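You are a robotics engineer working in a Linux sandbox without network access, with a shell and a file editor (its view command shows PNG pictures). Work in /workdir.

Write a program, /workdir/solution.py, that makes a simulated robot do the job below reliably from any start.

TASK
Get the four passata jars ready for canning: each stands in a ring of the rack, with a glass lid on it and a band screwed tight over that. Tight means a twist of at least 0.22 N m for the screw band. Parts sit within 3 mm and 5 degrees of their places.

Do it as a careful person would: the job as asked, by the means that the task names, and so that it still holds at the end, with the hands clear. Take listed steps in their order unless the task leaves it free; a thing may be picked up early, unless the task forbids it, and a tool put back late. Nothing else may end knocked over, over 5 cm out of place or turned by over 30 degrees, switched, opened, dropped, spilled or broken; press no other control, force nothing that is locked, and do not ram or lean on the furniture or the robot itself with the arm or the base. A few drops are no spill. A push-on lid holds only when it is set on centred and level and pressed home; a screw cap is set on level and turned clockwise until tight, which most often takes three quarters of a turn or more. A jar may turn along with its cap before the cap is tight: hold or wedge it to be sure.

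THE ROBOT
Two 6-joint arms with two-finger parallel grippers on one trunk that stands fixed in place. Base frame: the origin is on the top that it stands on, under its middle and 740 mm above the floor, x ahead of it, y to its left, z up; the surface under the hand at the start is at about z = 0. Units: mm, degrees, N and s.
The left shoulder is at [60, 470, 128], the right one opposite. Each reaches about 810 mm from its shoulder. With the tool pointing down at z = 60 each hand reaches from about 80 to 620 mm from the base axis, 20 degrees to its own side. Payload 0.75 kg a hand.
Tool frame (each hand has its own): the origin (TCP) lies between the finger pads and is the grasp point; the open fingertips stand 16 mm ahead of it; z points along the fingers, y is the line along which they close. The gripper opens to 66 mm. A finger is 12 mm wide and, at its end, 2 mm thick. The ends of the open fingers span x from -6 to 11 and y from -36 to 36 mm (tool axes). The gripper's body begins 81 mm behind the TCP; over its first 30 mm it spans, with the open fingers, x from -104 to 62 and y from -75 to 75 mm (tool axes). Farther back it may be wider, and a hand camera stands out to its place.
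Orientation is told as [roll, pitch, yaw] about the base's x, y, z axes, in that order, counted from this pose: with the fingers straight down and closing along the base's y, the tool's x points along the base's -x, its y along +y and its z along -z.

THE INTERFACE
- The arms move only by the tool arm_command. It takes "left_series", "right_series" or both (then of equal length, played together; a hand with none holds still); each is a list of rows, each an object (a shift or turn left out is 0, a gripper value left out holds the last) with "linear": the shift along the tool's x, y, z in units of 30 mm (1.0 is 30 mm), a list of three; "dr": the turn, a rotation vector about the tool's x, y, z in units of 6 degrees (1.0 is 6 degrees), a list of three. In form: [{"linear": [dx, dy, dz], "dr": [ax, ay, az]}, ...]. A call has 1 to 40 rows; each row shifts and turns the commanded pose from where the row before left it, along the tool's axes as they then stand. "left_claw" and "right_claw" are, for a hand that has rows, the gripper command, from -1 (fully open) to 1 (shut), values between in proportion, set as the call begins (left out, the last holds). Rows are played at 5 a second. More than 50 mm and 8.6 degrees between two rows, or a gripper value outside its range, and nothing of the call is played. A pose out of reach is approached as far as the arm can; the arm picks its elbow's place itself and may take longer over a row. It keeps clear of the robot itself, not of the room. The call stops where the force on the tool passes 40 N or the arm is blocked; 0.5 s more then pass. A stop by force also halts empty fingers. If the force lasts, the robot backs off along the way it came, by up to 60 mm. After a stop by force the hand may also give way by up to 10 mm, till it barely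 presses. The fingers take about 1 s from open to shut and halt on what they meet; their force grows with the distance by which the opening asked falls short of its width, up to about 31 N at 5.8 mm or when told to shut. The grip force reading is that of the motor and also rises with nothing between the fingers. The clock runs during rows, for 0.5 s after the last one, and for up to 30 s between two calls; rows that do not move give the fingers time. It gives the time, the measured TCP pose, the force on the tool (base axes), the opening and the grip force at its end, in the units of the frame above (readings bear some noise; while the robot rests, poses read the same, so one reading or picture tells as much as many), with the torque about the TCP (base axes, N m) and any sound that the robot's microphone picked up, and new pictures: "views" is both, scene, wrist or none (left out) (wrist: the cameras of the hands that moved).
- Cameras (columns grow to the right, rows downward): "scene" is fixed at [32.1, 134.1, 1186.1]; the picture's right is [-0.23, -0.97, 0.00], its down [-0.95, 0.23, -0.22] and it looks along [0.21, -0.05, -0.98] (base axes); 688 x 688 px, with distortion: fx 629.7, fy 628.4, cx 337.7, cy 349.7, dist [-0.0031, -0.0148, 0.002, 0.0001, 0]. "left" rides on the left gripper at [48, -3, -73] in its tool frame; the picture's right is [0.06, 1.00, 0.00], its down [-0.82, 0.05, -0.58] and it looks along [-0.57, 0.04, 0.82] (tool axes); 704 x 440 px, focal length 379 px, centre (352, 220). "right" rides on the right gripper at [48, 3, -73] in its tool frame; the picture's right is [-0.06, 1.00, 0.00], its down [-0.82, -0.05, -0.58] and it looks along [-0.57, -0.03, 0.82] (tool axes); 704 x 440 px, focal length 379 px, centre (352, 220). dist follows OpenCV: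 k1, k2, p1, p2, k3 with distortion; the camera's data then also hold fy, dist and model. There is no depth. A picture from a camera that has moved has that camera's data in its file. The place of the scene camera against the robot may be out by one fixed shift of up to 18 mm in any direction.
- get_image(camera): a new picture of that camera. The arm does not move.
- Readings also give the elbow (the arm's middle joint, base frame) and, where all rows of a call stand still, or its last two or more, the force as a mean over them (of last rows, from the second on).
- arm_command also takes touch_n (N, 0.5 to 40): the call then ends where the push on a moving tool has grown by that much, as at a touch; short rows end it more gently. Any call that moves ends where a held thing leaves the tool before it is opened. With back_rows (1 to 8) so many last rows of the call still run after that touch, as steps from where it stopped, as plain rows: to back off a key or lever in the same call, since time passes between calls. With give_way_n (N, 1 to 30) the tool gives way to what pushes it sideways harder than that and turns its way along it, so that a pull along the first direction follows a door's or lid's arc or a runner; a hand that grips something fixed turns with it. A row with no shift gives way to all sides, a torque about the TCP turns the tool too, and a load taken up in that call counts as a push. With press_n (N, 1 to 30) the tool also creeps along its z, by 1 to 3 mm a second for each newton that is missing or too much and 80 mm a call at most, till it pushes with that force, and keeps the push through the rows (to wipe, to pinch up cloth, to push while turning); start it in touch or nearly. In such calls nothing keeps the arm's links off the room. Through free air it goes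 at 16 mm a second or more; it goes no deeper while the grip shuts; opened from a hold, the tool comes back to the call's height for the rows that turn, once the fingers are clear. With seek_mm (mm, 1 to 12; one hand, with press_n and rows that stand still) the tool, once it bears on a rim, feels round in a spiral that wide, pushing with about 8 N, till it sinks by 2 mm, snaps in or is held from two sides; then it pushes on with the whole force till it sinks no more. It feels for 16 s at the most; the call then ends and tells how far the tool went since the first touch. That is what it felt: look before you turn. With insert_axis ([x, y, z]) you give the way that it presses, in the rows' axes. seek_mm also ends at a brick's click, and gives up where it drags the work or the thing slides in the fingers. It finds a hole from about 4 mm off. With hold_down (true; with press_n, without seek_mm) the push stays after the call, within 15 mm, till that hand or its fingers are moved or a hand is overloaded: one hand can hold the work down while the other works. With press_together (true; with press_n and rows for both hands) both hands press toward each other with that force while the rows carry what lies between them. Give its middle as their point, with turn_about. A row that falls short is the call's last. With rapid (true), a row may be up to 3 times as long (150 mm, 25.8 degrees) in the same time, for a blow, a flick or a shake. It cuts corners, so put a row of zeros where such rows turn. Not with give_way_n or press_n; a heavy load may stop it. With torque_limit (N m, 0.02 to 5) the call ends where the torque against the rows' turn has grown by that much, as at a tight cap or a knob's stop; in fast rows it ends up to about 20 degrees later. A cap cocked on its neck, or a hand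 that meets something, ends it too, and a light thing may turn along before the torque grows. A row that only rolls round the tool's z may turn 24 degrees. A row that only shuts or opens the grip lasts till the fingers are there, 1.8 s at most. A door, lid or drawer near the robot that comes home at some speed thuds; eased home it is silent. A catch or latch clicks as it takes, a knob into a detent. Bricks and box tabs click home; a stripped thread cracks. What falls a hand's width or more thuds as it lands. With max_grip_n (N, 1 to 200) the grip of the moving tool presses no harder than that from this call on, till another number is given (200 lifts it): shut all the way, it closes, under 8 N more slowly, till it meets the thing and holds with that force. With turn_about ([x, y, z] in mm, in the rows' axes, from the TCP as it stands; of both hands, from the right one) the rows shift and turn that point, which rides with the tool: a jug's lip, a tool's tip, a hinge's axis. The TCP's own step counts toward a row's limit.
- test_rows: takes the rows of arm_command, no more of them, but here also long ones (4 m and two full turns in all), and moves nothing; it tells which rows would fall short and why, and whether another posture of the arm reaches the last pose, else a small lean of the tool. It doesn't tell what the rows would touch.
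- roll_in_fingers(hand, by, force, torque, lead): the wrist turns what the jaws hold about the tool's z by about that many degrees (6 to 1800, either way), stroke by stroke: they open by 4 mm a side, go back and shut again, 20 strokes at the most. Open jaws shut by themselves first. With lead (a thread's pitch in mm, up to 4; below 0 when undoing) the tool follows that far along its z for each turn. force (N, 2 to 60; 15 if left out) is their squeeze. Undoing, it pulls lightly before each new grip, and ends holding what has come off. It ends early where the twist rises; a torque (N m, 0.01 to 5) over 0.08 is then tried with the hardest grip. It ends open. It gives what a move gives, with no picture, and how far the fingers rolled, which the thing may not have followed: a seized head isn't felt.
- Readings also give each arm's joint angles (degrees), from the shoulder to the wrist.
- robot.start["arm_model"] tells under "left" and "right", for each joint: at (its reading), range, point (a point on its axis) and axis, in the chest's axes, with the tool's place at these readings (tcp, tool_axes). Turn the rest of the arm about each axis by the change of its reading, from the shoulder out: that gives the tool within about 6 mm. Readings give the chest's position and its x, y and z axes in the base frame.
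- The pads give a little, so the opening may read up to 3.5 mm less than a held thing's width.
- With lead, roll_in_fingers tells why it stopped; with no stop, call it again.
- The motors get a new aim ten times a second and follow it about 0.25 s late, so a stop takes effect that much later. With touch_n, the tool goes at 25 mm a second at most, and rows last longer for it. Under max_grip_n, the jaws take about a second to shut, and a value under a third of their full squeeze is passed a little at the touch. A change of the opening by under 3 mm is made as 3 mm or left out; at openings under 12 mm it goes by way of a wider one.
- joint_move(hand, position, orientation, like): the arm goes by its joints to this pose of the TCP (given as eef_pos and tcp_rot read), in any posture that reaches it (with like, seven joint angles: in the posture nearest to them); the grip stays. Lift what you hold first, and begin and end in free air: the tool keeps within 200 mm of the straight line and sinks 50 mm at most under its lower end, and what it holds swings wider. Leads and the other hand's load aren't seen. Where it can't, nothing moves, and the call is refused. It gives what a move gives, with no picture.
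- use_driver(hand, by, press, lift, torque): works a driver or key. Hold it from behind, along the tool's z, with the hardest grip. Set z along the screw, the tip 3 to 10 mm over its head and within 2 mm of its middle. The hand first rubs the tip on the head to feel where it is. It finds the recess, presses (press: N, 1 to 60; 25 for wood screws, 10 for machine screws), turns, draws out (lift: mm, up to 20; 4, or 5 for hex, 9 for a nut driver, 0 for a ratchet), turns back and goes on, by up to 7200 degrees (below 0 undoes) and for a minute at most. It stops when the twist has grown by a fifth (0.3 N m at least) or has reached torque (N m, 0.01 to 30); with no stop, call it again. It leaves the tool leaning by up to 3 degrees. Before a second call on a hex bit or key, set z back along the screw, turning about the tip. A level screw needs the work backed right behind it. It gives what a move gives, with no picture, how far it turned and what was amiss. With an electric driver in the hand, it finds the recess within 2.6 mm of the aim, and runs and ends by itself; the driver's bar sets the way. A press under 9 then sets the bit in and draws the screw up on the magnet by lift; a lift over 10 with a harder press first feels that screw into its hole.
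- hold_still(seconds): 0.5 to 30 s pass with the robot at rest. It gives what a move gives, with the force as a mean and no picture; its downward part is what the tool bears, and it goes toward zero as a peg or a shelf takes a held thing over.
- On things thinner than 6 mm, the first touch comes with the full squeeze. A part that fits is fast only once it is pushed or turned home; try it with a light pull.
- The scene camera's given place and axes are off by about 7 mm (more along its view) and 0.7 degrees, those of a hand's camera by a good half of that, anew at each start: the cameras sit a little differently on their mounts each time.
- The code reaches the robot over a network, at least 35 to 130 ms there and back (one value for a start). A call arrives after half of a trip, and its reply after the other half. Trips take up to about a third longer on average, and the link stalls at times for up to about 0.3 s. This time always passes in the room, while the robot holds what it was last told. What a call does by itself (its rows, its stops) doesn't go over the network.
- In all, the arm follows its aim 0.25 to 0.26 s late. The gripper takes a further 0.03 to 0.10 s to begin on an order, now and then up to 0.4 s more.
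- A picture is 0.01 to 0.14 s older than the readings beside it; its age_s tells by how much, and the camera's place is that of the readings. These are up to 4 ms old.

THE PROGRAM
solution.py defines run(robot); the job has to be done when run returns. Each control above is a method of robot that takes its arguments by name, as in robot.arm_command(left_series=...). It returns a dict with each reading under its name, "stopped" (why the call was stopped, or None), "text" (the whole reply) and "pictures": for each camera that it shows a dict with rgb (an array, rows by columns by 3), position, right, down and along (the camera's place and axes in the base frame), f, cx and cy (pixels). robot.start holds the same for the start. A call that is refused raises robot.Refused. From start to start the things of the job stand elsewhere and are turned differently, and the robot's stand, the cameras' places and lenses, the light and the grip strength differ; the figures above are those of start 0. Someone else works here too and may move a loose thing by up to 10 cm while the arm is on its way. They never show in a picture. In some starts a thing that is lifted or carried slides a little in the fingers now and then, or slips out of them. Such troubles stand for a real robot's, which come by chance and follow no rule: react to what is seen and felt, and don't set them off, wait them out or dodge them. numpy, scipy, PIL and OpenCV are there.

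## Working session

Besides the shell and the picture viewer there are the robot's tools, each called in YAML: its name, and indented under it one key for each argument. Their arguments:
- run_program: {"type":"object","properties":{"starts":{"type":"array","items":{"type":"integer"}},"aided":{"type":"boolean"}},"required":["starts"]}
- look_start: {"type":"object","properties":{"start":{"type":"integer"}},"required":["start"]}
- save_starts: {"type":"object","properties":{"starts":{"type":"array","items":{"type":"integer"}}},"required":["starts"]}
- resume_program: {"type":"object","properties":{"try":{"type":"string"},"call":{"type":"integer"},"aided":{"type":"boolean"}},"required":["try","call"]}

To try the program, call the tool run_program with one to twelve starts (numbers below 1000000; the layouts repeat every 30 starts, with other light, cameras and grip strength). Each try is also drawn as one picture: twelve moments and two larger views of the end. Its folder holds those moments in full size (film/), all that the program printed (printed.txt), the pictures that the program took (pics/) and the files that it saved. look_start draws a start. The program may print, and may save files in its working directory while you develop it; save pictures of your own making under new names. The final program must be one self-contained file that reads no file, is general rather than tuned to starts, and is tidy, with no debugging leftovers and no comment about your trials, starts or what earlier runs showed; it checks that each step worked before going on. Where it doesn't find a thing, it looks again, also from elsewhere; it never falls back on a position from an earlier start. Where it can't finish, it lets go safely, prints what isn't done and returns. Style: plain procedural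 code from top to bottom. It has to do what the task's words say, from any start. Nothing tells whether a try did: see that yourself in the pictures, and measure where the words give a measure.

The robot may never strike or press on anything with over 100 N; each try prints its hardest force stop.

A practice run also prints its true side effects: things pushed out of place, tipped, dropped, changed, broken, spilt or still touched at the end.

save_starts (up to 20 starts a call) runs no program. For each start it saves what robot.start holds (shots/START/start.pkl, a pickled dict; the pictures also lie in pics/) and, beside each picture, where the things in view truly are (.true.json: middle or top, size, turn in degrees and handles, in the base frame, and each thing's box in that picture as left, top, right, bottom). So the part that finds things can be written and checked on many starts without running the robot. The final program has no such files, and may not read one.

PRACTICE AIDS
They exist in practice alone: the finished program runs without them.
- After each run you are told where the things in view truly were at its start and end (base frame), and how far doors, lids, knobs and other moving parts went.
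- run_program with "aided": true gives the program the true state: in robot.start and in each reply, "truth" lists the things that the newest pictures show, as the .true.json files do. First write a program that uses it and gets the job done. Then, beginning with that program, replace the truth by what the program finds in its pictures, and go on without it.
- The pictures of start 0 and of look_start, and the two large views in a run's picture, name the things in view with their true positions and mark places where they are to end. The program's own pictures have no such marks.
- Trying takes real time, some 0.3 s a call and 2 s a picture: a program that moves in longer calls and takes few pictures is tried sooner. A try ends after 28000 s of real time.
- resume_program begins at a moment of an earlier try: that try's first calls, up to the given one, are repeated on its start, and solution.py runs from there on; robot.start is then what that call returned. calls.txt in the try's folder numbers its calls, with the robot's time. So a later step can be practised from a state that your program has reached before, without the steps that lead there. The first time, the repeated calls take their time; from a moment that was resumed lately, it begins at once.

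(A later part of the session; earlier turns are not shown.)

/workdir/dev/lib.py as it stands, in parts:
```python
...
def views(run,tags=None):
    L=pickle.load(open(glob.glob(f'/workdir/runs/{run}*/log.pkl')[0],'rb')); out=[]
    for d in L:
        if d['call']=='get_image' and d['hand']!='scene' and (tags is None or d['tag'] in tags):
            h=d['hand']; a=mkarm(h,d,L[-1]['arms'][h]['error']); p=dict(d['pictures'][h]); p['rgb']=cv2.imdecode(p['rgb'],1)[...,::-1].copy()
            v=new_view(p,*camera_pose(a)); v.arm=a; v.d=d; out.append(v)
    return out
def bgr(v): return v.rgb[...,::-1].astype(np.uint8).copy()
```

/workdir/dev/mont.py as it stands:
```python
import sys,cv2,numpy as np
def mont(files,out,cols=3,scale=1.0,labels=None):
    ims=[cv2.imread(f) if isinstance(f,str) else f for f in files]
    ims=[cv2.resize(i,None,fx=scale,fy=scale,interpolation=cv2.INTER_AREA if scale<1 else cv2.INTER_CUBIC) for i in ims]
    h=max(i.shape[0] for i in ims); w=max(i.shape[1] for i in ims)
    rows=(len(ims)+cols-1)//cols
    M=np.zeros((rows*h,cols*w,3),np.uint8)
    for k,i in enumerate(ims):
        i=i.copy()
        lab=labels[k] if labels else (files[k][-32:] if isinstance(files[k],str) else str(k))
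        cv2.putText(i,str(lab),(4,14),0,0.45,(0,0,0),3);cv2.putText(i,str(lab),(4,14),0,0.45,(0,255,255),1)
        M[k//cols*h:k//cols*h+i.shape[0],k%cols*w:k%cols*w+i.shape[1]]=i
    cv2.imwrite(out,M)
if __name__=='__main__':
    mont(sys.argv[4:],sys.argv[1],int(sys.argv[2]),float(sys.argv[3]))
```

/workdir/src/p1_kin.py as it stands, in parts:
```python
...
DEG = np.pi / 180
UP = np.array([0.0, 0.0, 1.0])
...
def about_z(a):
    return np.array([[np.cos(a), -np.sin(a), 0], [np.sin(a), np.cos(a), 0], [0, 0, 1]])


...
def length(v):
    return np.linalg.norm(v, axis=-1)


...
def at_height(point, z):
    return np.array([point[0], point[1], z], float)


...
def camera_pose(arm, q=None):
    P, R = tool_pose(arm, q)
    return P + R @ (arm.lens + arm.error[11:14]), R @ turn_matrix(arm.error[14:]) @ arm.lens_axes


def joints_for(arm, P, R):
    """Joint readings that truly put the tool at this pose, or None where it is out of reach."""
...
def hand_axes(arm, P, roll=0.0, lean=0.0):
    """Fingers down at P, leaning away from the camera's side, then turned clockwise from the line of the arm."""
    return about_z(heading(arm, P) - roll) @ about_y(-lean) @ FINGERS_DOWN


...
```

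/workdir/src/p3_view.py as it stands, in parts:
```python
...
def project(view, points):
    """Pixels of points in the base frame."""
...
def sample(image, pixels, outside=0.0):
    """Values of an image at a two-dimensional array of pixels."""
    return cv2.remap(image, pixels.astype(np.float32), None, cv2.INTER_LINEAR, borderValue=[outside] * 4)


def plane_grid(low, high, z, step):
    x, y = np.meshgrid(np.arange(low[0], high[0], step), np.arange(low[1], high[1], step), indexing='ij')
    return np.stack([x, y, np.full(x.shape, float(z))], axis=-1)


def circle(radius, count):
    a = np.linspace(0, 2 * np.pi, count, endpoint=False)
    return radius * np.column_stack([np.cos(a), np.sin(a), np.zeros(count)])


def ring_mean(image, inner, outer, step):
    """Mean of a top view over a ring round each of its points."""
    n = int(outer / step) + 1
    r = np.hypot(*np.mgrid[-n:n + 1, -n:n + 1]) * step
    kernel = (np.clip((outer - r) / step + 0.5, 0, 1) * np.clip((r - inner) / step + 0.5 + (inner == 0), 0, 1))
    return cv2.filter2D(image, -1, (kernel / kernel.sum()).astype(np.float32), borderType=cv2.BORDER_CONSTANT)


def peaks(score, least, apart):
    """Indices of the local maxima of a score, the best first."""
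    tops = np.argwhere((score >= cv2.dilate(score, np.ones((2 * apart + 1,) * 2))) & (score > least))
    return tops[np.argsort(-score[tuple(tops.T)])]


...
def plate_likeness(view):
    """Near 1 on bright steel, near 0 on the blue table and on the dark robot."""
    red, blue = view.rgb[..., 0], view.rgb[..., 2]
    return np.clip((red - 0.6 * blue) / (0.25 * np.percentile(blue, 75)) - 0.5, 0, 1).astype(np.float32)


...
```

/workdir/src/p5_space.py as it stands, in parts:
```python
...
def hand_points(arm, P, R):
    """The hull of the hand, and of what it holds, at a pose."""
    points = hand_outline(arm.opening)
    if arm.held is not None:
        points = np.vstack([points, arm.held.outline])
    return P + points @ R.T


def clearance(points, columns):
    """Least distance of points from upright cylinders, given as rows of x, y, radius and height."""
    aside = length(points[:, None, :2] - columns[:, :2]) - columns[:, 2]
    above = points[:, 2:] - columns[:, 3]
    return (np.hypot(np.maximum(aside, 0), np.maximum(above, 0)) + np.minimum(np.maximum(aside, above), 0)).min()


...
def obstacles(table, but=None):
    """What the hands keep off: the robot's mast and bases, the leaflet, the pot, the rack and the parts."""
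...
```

View /workdir/view/a.png

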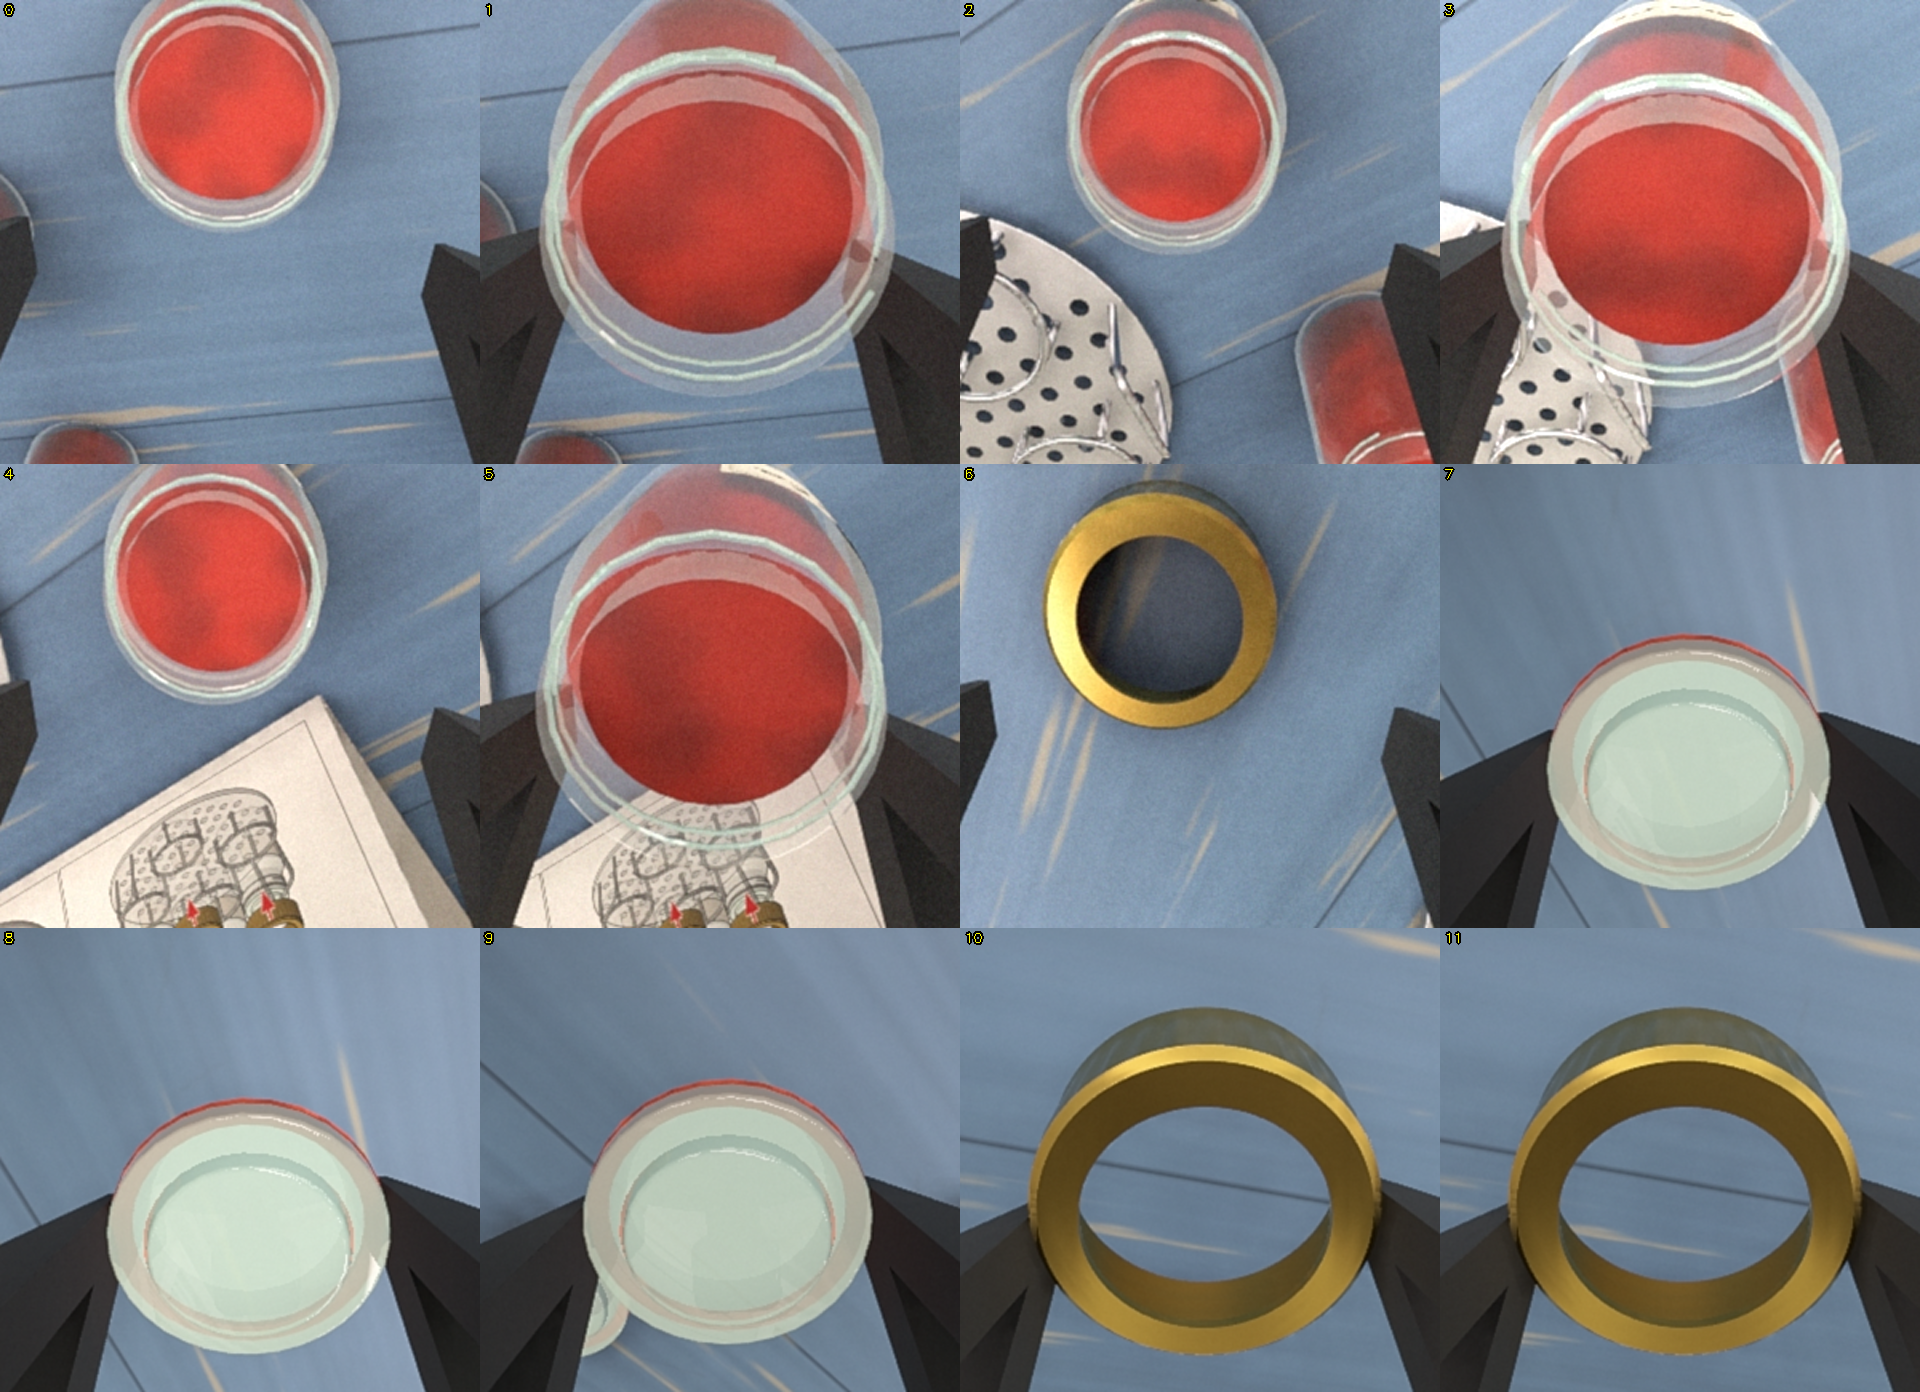

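```bash
cd /workdir; cat > src/p4_parts.py <<'E'


# ---------------------------------------------------------------- the parts

# Each edge is an arc round the part's axis: radius, depth under its top, bearings from the camera's side
# in degrees, the colour that changes there, and whether that colour rises (1) or falls (-1) outwards.
SIZES = {
    'jar': SimpleNamespace(radius=28.0, height=95.0,
                           edges=[(19.7, 0.0, (0, 55), 'red', -1), (19.7, 12.0, (100, 180), 'red', -1)]),
    'lid': SimpleNamespace(radius=23.0, height=16.0,
                           edges=[(23.0, 6.0, (0, 55), 'pale', -1), (23.0, 0.5, (85, 180), 'pale', -1)]),
    'band': SimpleNamespace(radius=26.5, height=21.0,
                            edges=[(18.5, 0.0, (0, 75), 'gold', 1), (25.5, 0.3, (115, 180), 'gold', -1)]),
}


def colours(view):
    """Maps of the colours that tell the parts from the blue table."""
    r, g, b = np.moveaxis(view.rgb, -1, 0)
    return {'red': (r - g) / (r + g + 20), 'gold': 2 * (np.minimum(r, g) - b) / (r + g + 20),
            'blue': (b - r) / (b + r + 20), 'pale': g / 255}


def step_up(image, low, high):
    return np.clip((image - low) / (high - low), 0, 1).astype(np.float32)


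def part_evidence(view, low, high, step=3.0):
    """For each kind, a top view of how much the picture speaks for (up to 1) or against one standing there."""
    colour = colours(view)
    table = step_up(colour['blue'], 0.10, 0.16)
    light = np.median(colour['pale'][table > 0.9]) if table.mean() > 0.02 else 0.6
    red, gold = step_up(colour['red'], 0.15, 0.35), step_up(colour['gold'], 0.15, 0.35)
    pale = step_up(colour['pale'] / light, 1.0, 1.15) * (1 - table) * (1 - step_up(colour['gold'], 0.08, 0.16))
    pixels = {z: project(view, plane_grid(low, high, z, step)) for z in (13, 21, 45, 80)}

    def mean(image, z, inner, outer):
        return ring_mean(sample(image, pixels[z]), inner, outer, step)

    def verdict(likeness, around, bare):
        return step_up(likeness, 0.55, 1) * step_up(around, 0.15, 0.4) - step_up(bare, 0.4, 0.8)

    jar = 0.6 * mean(red, 80, 0, 20) + 0.2 * mean(red, 45, 0, 22) + 0.2 * mean(red, 13, 0, 22) \
        - 0.3 * mean(red, 80, 26, 34)
    lid = mean(pale, 13, 0, 22) - mean(pale, 13, 27, 35)
    band = mean(gold, 21, 19, 25) - 0.5 * mean(gold, 21, 0, 16) - 0.5 * mean(gold, 21, 28, 33)
    return {'jar': verdict(jar + 0.15, mean(table, 80, 32, 50), mean(table, 80, 0, 18)),
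            'lid': verdict(lid, mean(table, 13, 28, 40), mean(table, 13, 0, 18)),
            'band': verdict(band + 0.15, mean(table, 21, 30, 45), mean(table, 21, 20, 25))}


def spot_parts(views, low, high, step=3.0):
    """The parts that these pictures show on the table between two corners, the surest first."""
    evidence = [part_evidence(view, low, high, step) for view in views]
    found = []
    for kind, size in SIZES.items():
        score = sum(e[kind] for e in evidence)
        for index in peaks(score, 0.25, int(30 / step)):
            found.append(SimpleNamespace(kind=kind, place=at_height(low + index * step, size.height),
                                         score=score[tuple(index)]))
    parts = []
    for part in sorted(found, key=lambda p: -p.score):
        if all(length(part.place[:2] - other.place[:2]) > 35 for other in parts):
            parts.append(part)
    return parts


def edge_points(view, colour, kind, top, axis, width):
    """Rays through the strongest edges near the arcs of a part, with the radius and depth of each one's arc."""
    toward = np.cross(axis, np.cross(view.position - top, axis))
    toward /= length(toward)
    offsets = np.arange(-width - 1, width + 1, 0.1)
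    found = []
    for radius, depth, (first, last), name, sense in SIZES[kind].edges:
        a = np.arange(first + 2, last, 4) * DEG
        a = np.r_[a, -a][:, None]
        outward = np.cos(a) * toward + np.sin(a) * np.cross(axis, toward)
        points = top - depth * axis + outward[:, None] * (radius + offsets[:, None])
        profile = cv2.GaussianBlur(sample(colour[name], project(view, points), np.nan), (15, 1), 3)
        rise = np.nan_to_num(sense * (profile[:, 8:] - profile[:, :-8]))[:, 6:-6]
        for row, best in enumerate(rise.argmax(axis=1)):
            found.append((*(points[row, best + 10] - view.position), radius, depth, rise[row, best] > 0.04))
    return np.array(found)


def fit_part(view, kind, top, axis=UP, height_spread=2.0, tilt_spread=0.001):
    """The middle of a part's top and its axis, fitted to its edges, and the share of the edges that agree."""
    colour = colours(view)
    across = np.linalg.svd(axis[None])[2][1:]

    def pose(values):
        tilted = axis + values[3:] @ across
        return top + values[:3], tilted / length(tilted)

    def misses(values, edges):
        middle, up = pose(values)
        rays, radii, depths = edges[:, :3], edges[:, 3], edges[:, 4]
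        along = ((middle - view.position) @ up - depths) / (rays @ up)
        off = length(view.position + rays * along[:, None] - (middle - depths[:, None] * up)) - radii
        return np.r_[off, values[:3] @ axis / height_spread, values[3:] / tilt_spread]

    values = np.zeros(5)
    for width in (5.0, 3.0, 1.5, 1.0):
        edges = edge_points(view, colour, kind, *pose(values), width)
        clear = edges[edges[:, 5] > 0]
        if len(clear) < 12:
            return SimpleNamespace(top=top, axis=axis, share=0.0)
        values = least_squares(misses, values, args=(clear,), loss='cauchy', f_scale=0.25 * width,
                               x_scale=[1, 1, 1, 0.03, 0.03], max_nfev=15).x
    middle, up = pose(values)
    return SimpleNamespace(top=middle, axis=up, share=np.sum(abs(misses(values, clear)[:-3]) < 0.35) / len(edges))
E
cd dev; cat >> lib.py <<'E'
def all_truth(V):
    T=[]
    for v in V:
        for t in v.d.get('truth',[]):
            if not any(length(np.array(t['centre'])-u['centre'])<5 for u in T): T.append(t)
    return T
def rigid(A,B):
    a,b=A.mean(0),B.mean(0); H=(A-a).T@(B-b); th=np.arctan2(H[0,1]-H[1,0],H[0,0]+H[1,1]); R=about_z(th)[:2,:2]
    return R,b-R@a,th
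E
cat > t7.py <<'E'
from lib import *
for run in sorted(glob.glob('/workdir/runs/01[45]*')):
    V=views(run[14:],['survey']); T=[t for t in all_truth(V) if t['name'].split()[-1] in SIZES]
    t0=time.time(); P=spot_parts(V,np.array([-120.,-750]),np.array([700.,750])); dt=time.time()-t0
    m=[];fp=[]
    for p in P:
        c=[t for t in T if p.kind in t['name'] and length(p.place[:2]-t['centre'][:2])<30]
        if c: m.append((p,c[0]))
        else: fp.append((p.kind,p.place[:2],round(float(p.score),2)))
    A=np.array([p.place[:2] for p,t in m]);B=np.array([t['centre'][:2] for p,t in m]); R,t,th=rigid(A,B); e=length(A@R.T+t-B)
    print(run[14:],len(m),len(T),'%.1fs'%dt,'shift',(B-A).mean(0),'%.2f'%(th/DEG),*['%s%.1f/%.0f'%(p.kind[0],p.score,x) for (p,t),x in zip(m,e)],'FP',fp)
E
python3 t7.py
```

```text
014_start1 11 12 2.7s shift [ 1.73 -4.18] -0.39 l5.0/1 l3.9/1 l3.8/1 l3.3/1 b3.2/3 b2.9/0 j2.0/3 j1.8/3 j1.7/2 b1.4/1 b1.1/1 FP []
014_start10 12 12 2.7s shift [0.83 2.83] 0.28 l4.3/2 b4.3/2 l3.2/0 b3.0/1 b2.8/1 l2.4/2 j2.2/1 l2.0/2 j1.5/1 j1.2/2 b1.0/2 j1.0/1 FP []
014_start12 12 12 2.7s shift [-1.42  0.58] 0.34 l4.8/2 b3.5/2 b3.3/2 b3.0/2 l2.8/2 l1.9/1 j1.8/1 l1.6/2 b1.5/2 j1.2/4 j0.6/5 j0.6/5 FP []
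014_start20 12 12 2.6s shift [0.5  4.33] 0.44 l5.5/2 l4.7/2 b3.3/2 l3.2/4 b3.0/3 b2.6/1 j1.6/1 b1.4/3 j1.3/2 j0.9/7 j0.8/2 l0.4/5 FP [('lid', array([525., -66.]), 0.33)]
014_start3 12 12 2.6s shift [-5.17  2.92] 0.71 l5.2/3 b4.8/1 b4.6/1 l4.4/1 l3.4/0 b3.2/3 l2.8/2 j1.7/3 j0.9/4 j0.6/5 j0.6/4 b0.5/0 FP []
014_start5 12 12 2.6s shift [5.   0.08] 0.20 l3.6/1 l3.5/2 b2.9/1 j2.7/1 l2.6/3 l2.5/2 b2.0/1 b2.0/2 j1.9/3 j1.7/1 b1.6/2 j1.1/1 FP [('lid', array([450., 141.]), 0.39)]
014_start7 12 12 2.6s shift [2.5  2.25] 0.70 b3.1/2 b3.0/0 b2.9/2 l2.8/2 l2.6/3 l2.3/1 l2.2/2 j1.4/2 j1.4/3 j1.2/3 b1.0/1 j0.7/2 FP []
014_start8 12 12 2.5s shift [3.83 0.58] 0.26 l4.2/2 l4.2/1 l4.0/2 b3.4/1 b2.6/1 l1.7/2 j1.7/3 j1.5/4 b1.4/1 b1.3/4 j1.3/0 j1.0/2 FP [('lid', array([510., -57.]), 0.25)]
015_start13 11 12 2.5s shift [ 9.73 -1.64] 0.01 l4.2/1 l4.0/3 b2.8/2 l2.6/1 b2.4/1 l2.2/2 j1.9/2 b1.8/3 j1.4/3 b0.9/3 j0.6/5 FP [('lid', array([525., -63.]), 0.28)]
```

```bash
cd /workdir/dev; cat > t8.py <<'E'
from lib import *
ims=[];labs=[]
for run,kind in (('014_start1','jar'),('015_start13','band'),('014_start20','lid'),('014_start3','band')):
    V=views(run,['survey']); T=[t for t in all_truth(V) if kind in t['name']]
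    best=None
    for t in T:
        c=np.array(t['centre'][:2],float); ev=[part_evidence(v,c-69,c+70)[kind][18:29,18:29] for v in V]
        s=sum(ev); i=np.unravel_index(s.argmax(),s.shape)
        if best is None or s.max()<best[0]: best=(s.max(),c,[e[i] for e in ev])
    print(run,best[0],best[1],np.array(best[2]))
    k=0
    for v,e in zip(V,best[2]):
        u=project(v,at_height(best[1],SIZES[kind].height*.8)[None])[0].astype(int)
        if 0<u[0]<704 and 0<u[1]<440 and k<8:
            im=cv2.copyMakeBorder(bgr(v),80,80,80,80,0)[u[1]:u[1]+160,u[0]:u[0]+160]; ims.append(im); labs.append('%s %.2f'%(kind,e)); k+=1
mont(ims,'/workdir/view/a.png',8,1.4,labs)
E
python3 t8.py
```

```text
014_start1 0.042037632 [359. 533.] [0.   0.   0.   0.   0.04 0.   0.   0.   0.   0.   0.   0.   0.   0.   0.   0.   0.   0.   0.   0.  ]
015_start13 0.836826 [158. 175.] [0.   0.   0.   0.   0.   0.   0.   0.   0.   0.   0.   0.   0.   0.   0.   0.   0.   0.   0.84 0.  ]
014_start20 0.4716803 [ 185. -441.] [0.   0.   0.   0.   0.   0.   0.   0.   0.   0.   0.   0.   0.   0.   0.47 0.   0.   0.   0.   0.  ]
014_start3 0.4719133 [ 563. -246.] [0.   0.   0.   0.   0.   0.   0.   0.   0.   0.   0.   0.   0.   0.05 0.42 0.   0.   0.   0.   0.  ]
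```

View /workdir/view/a.png

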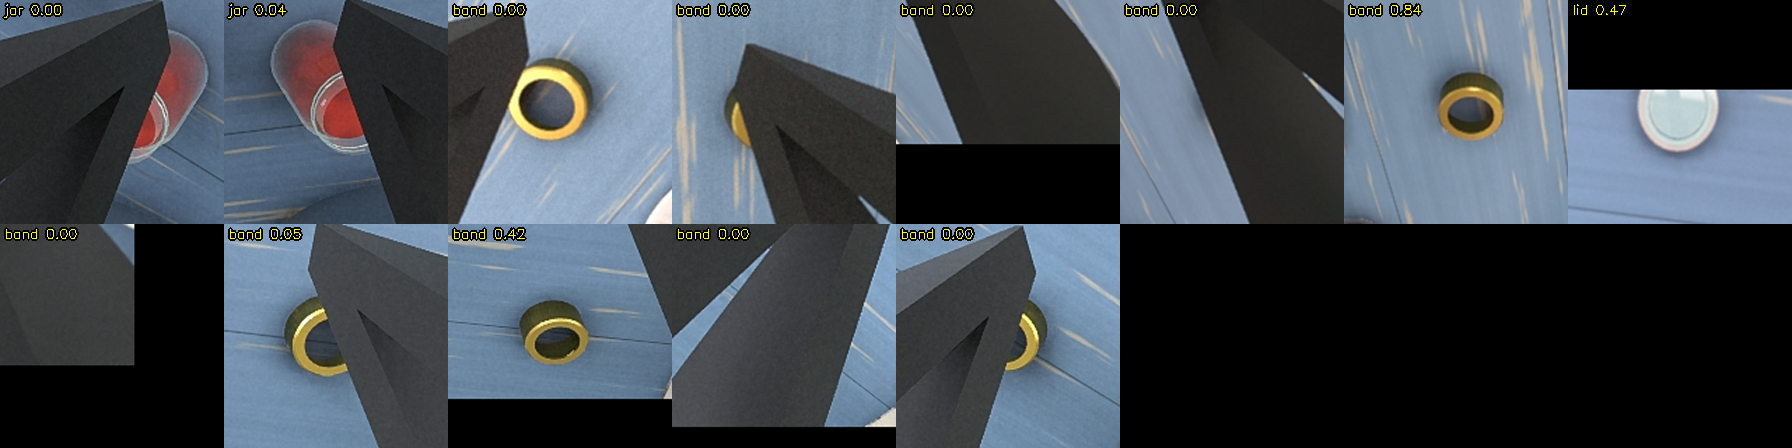

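```bash
cd /workdir/dev; cat > cover.py <<'E'
from lib import *
V=[v for r in('014_start1','014_start8','014_start3','014_start12') for v in views(r,['survey'])[::3]]
dark=np.mean([(v.rgb.max(2)<95) for v in V],0)>.25
free=(~cv2.dilate(dark.astype('u1'),np.ones((15,15))).astype(bool)).astype('f4')
arm=V[0].arm; arm.error=np.zeros(17); arm.sign=-1; arm.shoulder=np.array([60.,470,128])
table=SimpleNamespace(surveyed=False); cols=obstacles(table)
G=plane_grid((-40,-40),(620,700),0,25).reshape(-1,3); d=length(G[:,:2]-arm.shoulder[:2]); G=G[(d>125)&(d<620)&(length(G[:,:2])>70)]
C=[]
for r in(200,270,340,410,470):
 for z in(270,340,400):
  for b in range(-50,101,10):
   for roll in(0,-50,50,-100,100,-150,150):
    for lean in(-30,-20,-10,0):
      P=at_height(arm.shoulder+about_z(arm.sign*b*DEG)[:,0]*r,z); R=hand_axes(arm,P,arm.sign*roll*DEG,lean*DEG); q=joints_for(arm,P,R)
      if q is None or q[2]<38*DEG or abs(q[3])>40*DEG or not 20*DEG<q[4]<112*DEG or abs(q[5])>158*DEG: continue
      H=hand_points(arm,P,R)
      if clearance(H,cols)<50 or H[:,0].max()>600: continue
      v=SimpleNamespace(**vars(V[0])); v.position,v.axes=camera_pose(arm,q)
      ok=np.ones(len(G),bool)
      for zz in(15,85): ok&=sample(free,project(v,G[:,None]+circle(28,6)+[0,0,zz])).min(1)>.5
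      ray=G-v.position; ok&=(length(ray[:,:2])<1.0*abs(ray[:,2]))
      C.append(((r,b,z,roll,lean),ok))
print(len(C),len(G)); M=np.array([c[1] for c in C]); cnt=np.zeros(len(G),int); w=np.array([1,.45,.1,0,0,0,0,0,0,0,0,0,0,0])
sel=[]
for k in range(9):
    i=(M@w[cnt]).argmax(); cnt+=M[i]; sel.append(i); print(C[i][0],(cnt>0).mean().round(3),(cnt>1).mean().round(3))
for it in range(3):
    for k in range(len(sel)):
        cnt-=M[sel[k]]; sel[k]=(M@w[cnt]).argmax(); cnt+=M[sel[k]]
print(sorted([C[i][0] for i in sel],key=lambda p:(p[3],p[1])),(cnt>0).mean(),(cnt>1).mean()); print(G[cnt==0][:,:2].tolist())
E
python3 cover.py
```

```text
2700 674
(410, 10, 400, -150, -20) 0.263 0.0
(340, 70, 400, 150, -20) 0.442 0.064
(410, -10, 400, 150, -20) 0.595 0.132
(410, 40, 400, 150, -30) 0.685 0.257
(410, 80, 400, -150, -20) 0.767 0.35
(200, -50, 400, 150, -30) 0.849 0.414
(410, -20, 400, 150, -30) 0.895 0.51
(410, 60, 400, 150, -30) 0.926 0.583
(340, 10, 340, -50, 0) 0.953 0.654
[(410, 10, 400, -150, -20), (410, 80, 400, -150, -20), (340, 10, 340, -50, 0), (270, -20, 340, 150, 0), (410, -20, 400, 150, -30), (340, -10, 400, 150, -30), (410, 40, 400, 150, -30), (410, 60, 400, 150, -30), (340, 80, 400, 150, -20)] 0.9554896142433235 0.672106824925816
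[[-40.0, 60.0], [-40.0, 210.0], [-40.0, 235.0], [-40.0, 260.0], [-40.0, 285.0], [-40.0, 310.0], [-40.0, 335.0], [-40.0, 560.0], [-40.0, 585.0], [-40.0, 660.0], [-40.0, 685.0], [-15.0, 235.0], [-15.0, 260.0], [-15.0, 285.0], [-15.0, 310.0], [135.0, 685.0], [160.0, 685.0], [410.0, 35.0], [435.0, 35.0], [460.0, 35.0], [485.0, 35.0], [510.0, 60.0], [610.0, 335.0], [610.0, 360.0], [610.0, 385.0], [610.0, 410.0], [610.0, 435.0], [610.0, 460.0], [610.0, 560.0], [610.0, 585.0]]
```

```bash
cd /workdir/dev; python3 - <<'E'
s=open('cover.py').read()
head=s[:s.index('C=[]')]
exec(head)
def cov(r,b,z,roll,lean):
    P=at_height(arm.shoulder+about_z(arm.sign*b*DEG)[:,0]*r,z); R=hand_axes(arm,P,arm.sign*roll*DEG,lean*DEG); q=joints_for(arm,P,R)
    if q is None: print('none',r,b,z,roll,lean); return np.zeros(len(G),int)
    v=SimpleNamespace(**vars(V[0])); v.position,v.axes=camera_pose(arm,q); ok=np.ones(len(G),bool)
    for zz in(15,85): ok&=sample(free,project(v,G[:,None]+circle(24,6)+[0,0,zz])).min(1)>.5
    ray=G-v.position; ok&=(length(ray[:,:2])<1.05*abs(ray[:,2]))
    if b in(-30,-20,-25): print((r,z,roll,lean),np.round(q/DEG),hand_points(arm,P,R)[:,0].max())
    return ok.astype(int)
for pat in ([(400,b,400,150,-25) for b in range(-30,100,18)]+[(300,b,330,0,0) for b in(-20,5,30,55,80)],
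            [(400,b,400,150,-25) for b in range(-30,100,21)]+[(250,b,330,0,0) for b in(-25,0,25,50,75,100)],
            [(400,b,400,155,-28) for b in range(-30,100,21)]+[(200,b,330,0,0) for b in(-25,0,25,50,75,100)],
            [(390,b,400,155,-28) for b in range(-30,110,17)]+[(300,b,330,0,0) for b in(-20,5,30,55)]):
    c=sum(cov(*p) for p in pat); print(len(pat),(c>0).mean(),(c>1).mean(),G[c==0][:,:2].astype(int).tolist())
E
```

```text
(400, 400, 150, -25) [  37.    3.   56.  -15.  101. -148.] 429.9985668924587
(300, 330, 0, 0) [ 20.  -8.  80.   0. 109.   0.] 459.1206136867539
13 0.9020771513353115 0.7314540059347181 [[-40, 135], [-40, 160], [-40, 185], [-40, 260], [-40, 285], [-40, 310], [-40, 335], [-40, 360], [-40, 385], [-40, 560], [-40, 585], [-40, 610], [-40, 635], [-40, 660], [-40, 685], [-15, 360], [-15, 585], [-15, 610], [-15, 635], [-15, 660], [-15, 685], [10, 585], [10, 610], [10, 635], [10, 660], [10, 685], [35, 610], [35, 635], [35, 660], [35, 685], [60, 610], [60, 635], [60, 660], [60, 685], [85, 610], [85, 635], [85, 660], [85, 685], [110, 585], [110, 610], [110, 635], [110, 660], [110, 685], [135, 585], [135, 610], [135, 635], [135, 660], [135, 685], [160, 560], [160, 585], [160, 610], [160, 635], [160, 660], [160, 685], [185, 560], [185, 585], [185, 610], [185, 635], [185, 660], [210, 585], [210, 610], [210, 635], [210, 660], [235, 585], [235, 610], [235, 635]]
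(400, 400, 150, -25) [  37.    3.   56.  -15.  101. -148.] 429.9985668924587
(250, 330, 0, 0) [ 25. -18.  89.   0. 109.  -0.] 401.85148833719074
13 0.9020771513353115 0.728486646884273 [[-40, 260], [-40, 285], [-40, 310], [-40, 335], [-40, 360], [-40, 385], [-40, 560], [-40, 585], [-40, 610], [-40, 635], [-40, 660], [-40, 685], [-15, 360], [-15, 585], [-15, 610], [-15, 635], [-15, 660], [-15, 685], [10, 585], [10, 610], [10, 635], [10, 660], [10, 685], [35, 610], [35, 635], [35, 660], [35, 685], [60, 610], [60, 635], [60, 660], [60, 685], [85, 610], [85, 635], [85, 660], [85, 685], [110, 585], [110, 610], [110, 635], [110, 660], [110, 685], [135, 585], [135, 610], [135, 635], [135, 660], [135, 685], [160, 560], [160, 585], [160, 610], [160, 635], [160, 660], [160, 685], [185, 560], [185, 585], [185, 610], [185, 635], [185, 660], [185, 685], [210, 585], [210, 610], [210, 635], [210, 660], [235, 585], [235, 610], [235, 635], [460, 10], [485, 35]]
(400, 400, 155, -28) [  37.   -1.   61.  -15.   95. -152.] 425.86018816247565
(200, 330, 0, 0) [ 25. -26.  96.   0. 111.  -0.] 356.53609898535814
13 0.8827893175074184 0.7388724035608308 [[-40, 385], [-40, 560], [-40, 585], [-40, 610], [-40, 635], [-40, 660], [-40, 685], [-15, 360], [-15, 585], [-15, 610], [-15, 635], [-15, 660], [-15, 685], [10, 585], [10, 610], [10, 635], [10, 660], [10, 685], [35, 610], [35, 635], [35, 660], [35, 685], [60, 610], [60, 635], [60, 660], [60, 685], [85, 610], [85, 635], [85, 660], [85, 685], [110, 585], [110, 610], [110, 635], [110, 660], [110, 685], [135, 585], [135, 610], [135, 635], [135, 660], [160, 560], [160, 585], [160, 610], [160, 635], [160, 660], [160, 685], [185, 535], [185, 560], [185, 585], [185, 610], [185, 635], [185, 660], [210, 485], [210, 560], [210, 585], [210, 610], [235, 560],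 [335, -40], [385, -15], [410, -15], [410, 10], [435, -15], [435, 10], [460, 10], [460, 85], [485, 35], [485, 85], [485, 110], [510, 110], [535, 135], [560, 135], [560, 160], [585, 160], [585, 185], [585, 260], [585, 285], [610, 185], [610, 210], [610, 310], [610, 510]]
(390, 400, 155, -28) [  37.   -3.   64.  -15.   95. -152.] 417.1999341246312
(300, 330, 0, 0) [ 20.  -8.  80.   0. 109.   0.] 459.1206136867539
13 0.9154302670623146 0.7611275964391692 [[-40, 560], [-40, 585], [-40, 610], [-40, 635], [-40, 660], [-40, 685], [-15, 585], [-15, 610], [-15, 635], [-15, 660], [-15, 685], [10, 585], [10, 610], [10, 635], [10, 660], [10, 685], [35, 610], [35, 635], [35, 660], [35, 685], [60, 610], [60, 635], [60, 660], [60, 685], [85, 610], [85, 635], [85, 660], [85, 685], [110, 585], [110, 610], [110, 635], [110, 660], [110, 685], [135, 585], [135, 610], [135, 635], [135, 660], [135, 685], [160, 560], [160, 585], [160, 610], [160, 635], [160, 660], [160, 685], [185, 535], [185, 560], [185, 585], [185, 610], [185, 635], [210, 560], [210, 585], [210, 610], [210, 635], [235, 560], [235, 585], [235, 635], [260, 585]]
```

```bash
cd /workdir; python3 - <<'E'
f='/workdir/src/p4_parts.py'; s=open(f).read()
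s=s.replace("""def part_evidence(""","""def table_likeness(colour):
    \"\"\"Near 1 where the picture shows the blue table, judged against the table's own hue in it.\"\"\"
    bluish = colour['blue'][(colour['blue'] > 0.06) & (colour['pale'] > 0.35)]
    hue = np.median(bluish) if bluish.size > 5000 else 0.2
    return step_up(colour['blue'], 0.4 * hue, 0.6 * hue)


def part_evidence(""").replace("    table = step_up(colour['blue'], 0.10, 0.16)\n","    table = table_likeness(colour)\n")
open(f,'w').write(s)
E
cd dev; python3 t7.py; cat > t9.py <<'E'
from lib import *
ims=[]
for run in ('014_start1','014_start5','014_start20','014_start12','014_start3','015_start13'):
    V=views(run,['survey','cal']); g=plane_grid((-120,-750),(800,750),0,3)
    free=np.zeros(g.shape[:2]); paper=free.copy()
    for v in V:
        px=project(v,g); ok=length((g-v.position)[...,:2])<1.3*v.position[2]
        free+=ok*sample(table_likeness(colours(v)),px); paper+=ok*sample(plate_likeness(v),px)
    ims.append((np.dstack([np.clip(free/2,0,1),paper/(paper+3*free+.3),paper/(paper+3*free+.3)])*255).astype('u1')[::-1,::-1])
mont(ims,'/workdir/view/a.png',3,1.2)
E
python3 t9.py
```

```text
014_start1 11 12 2.6s shift [ 1.73 -4.18] -0.39 l5.0/1 l3.9/1 l3.8/1 l3.4/1 b3.2/3 b2.9/0 j2.0/3 j1.8/3 j1.7/2 b1.4/1 b1.1/1 FP []
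014_start10 12 12 2.5s shift [0.58 2.83] 0.28 l4.6/2 b4.4/2 l4.1/1 l4.0/1 b3.0/2 b2.8/1 l2.3/2 j2.2/1 j1.5/1 j1.2/1 b1.0/2 j1.0/0 FP [('lid', array([675., 528.]), 0.25)]
014_start12 12 12 2.5s shift [-1.42  0.83] 0.32 l5.3/2 b3.5/2 b3.3/2 b3.0/2 l2.8/2 l2.2/1 j1.8/1 l1.8/2 j1.5/5 b1.5/2 j0.6/5 j0.6/5 FP []
014_start20 12 12 2.5s shift [0.75 4.08] 0.41 l5.6/2 l4.8/2 b3.3/1 l3.3/3 b3.0/2 b2.6/1 j1.6/1 b1.4/3 j1.3/2 j1.2/4 j0.8/2 l0.4/5 FP [('lid', array([525., -66.]), 0.32)]
014_start3 12 12 2.5s shift [-5.17  2.92] 0.71 l5.5/3 b4.8/1 l4.6/1 b4.6/1 l3.6/0 b3.2/3 l2.8/2 j1.7/3 j0.9/4 j0.6/5 j0.6/4 b0.5/0 FP []
014_start5 12 12 2.5s shift [5.25 0.08] 0.18 l4.0/2 l3.7/1 b3.0/1 j2.8/1 l2.7/1 l2.6/0 b2.1/2 b2.0/2 b1.9/2 j1.9/2 j1.8/1 j1.2/2 FP [('lid', array([450., 141.]), 0.39)]
014_start7 12 12 2.5s shift [2.75 2.5 ] 0.64 l3.6/2 b3.1/2 l3.1/2 b3.0/1 b2.9/2 l2.8/0 l2.3/2 j2.2/2 j1.9/3 j1.7/0 b1.1/1 j0.7/2 FP [('lid', array([ 501., -219.]), 0.32), ('lid', array([525., 162.]), 0.27)]
014_start8 12 12 2.5s shift [3.83 0.58] 0.26 l5.2/1 l4.4/2 l4.4/2 b3.4/1 b2.6/1 l2.1/2 j1.7/3 j1.5/4 b1.4/1 b1.3/4 j1.3/0 j1.0/2 FP [('lid', array([507., -54.]), 0.36)]
015_start13 11 12 2.6s shift [ 9.73 -1.64] -0.08 l6.8/1 l5.1/2 l5.0/3 l4.1/2 b2.8/1 b2.5/1 j2.1/2 b1.9/3 j1.5/4 b1.3/3 j1.0/1 FP [('lid', array([519., -60.]), 0.32), ('lid', array([504., 321.]), 0.3)]
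```

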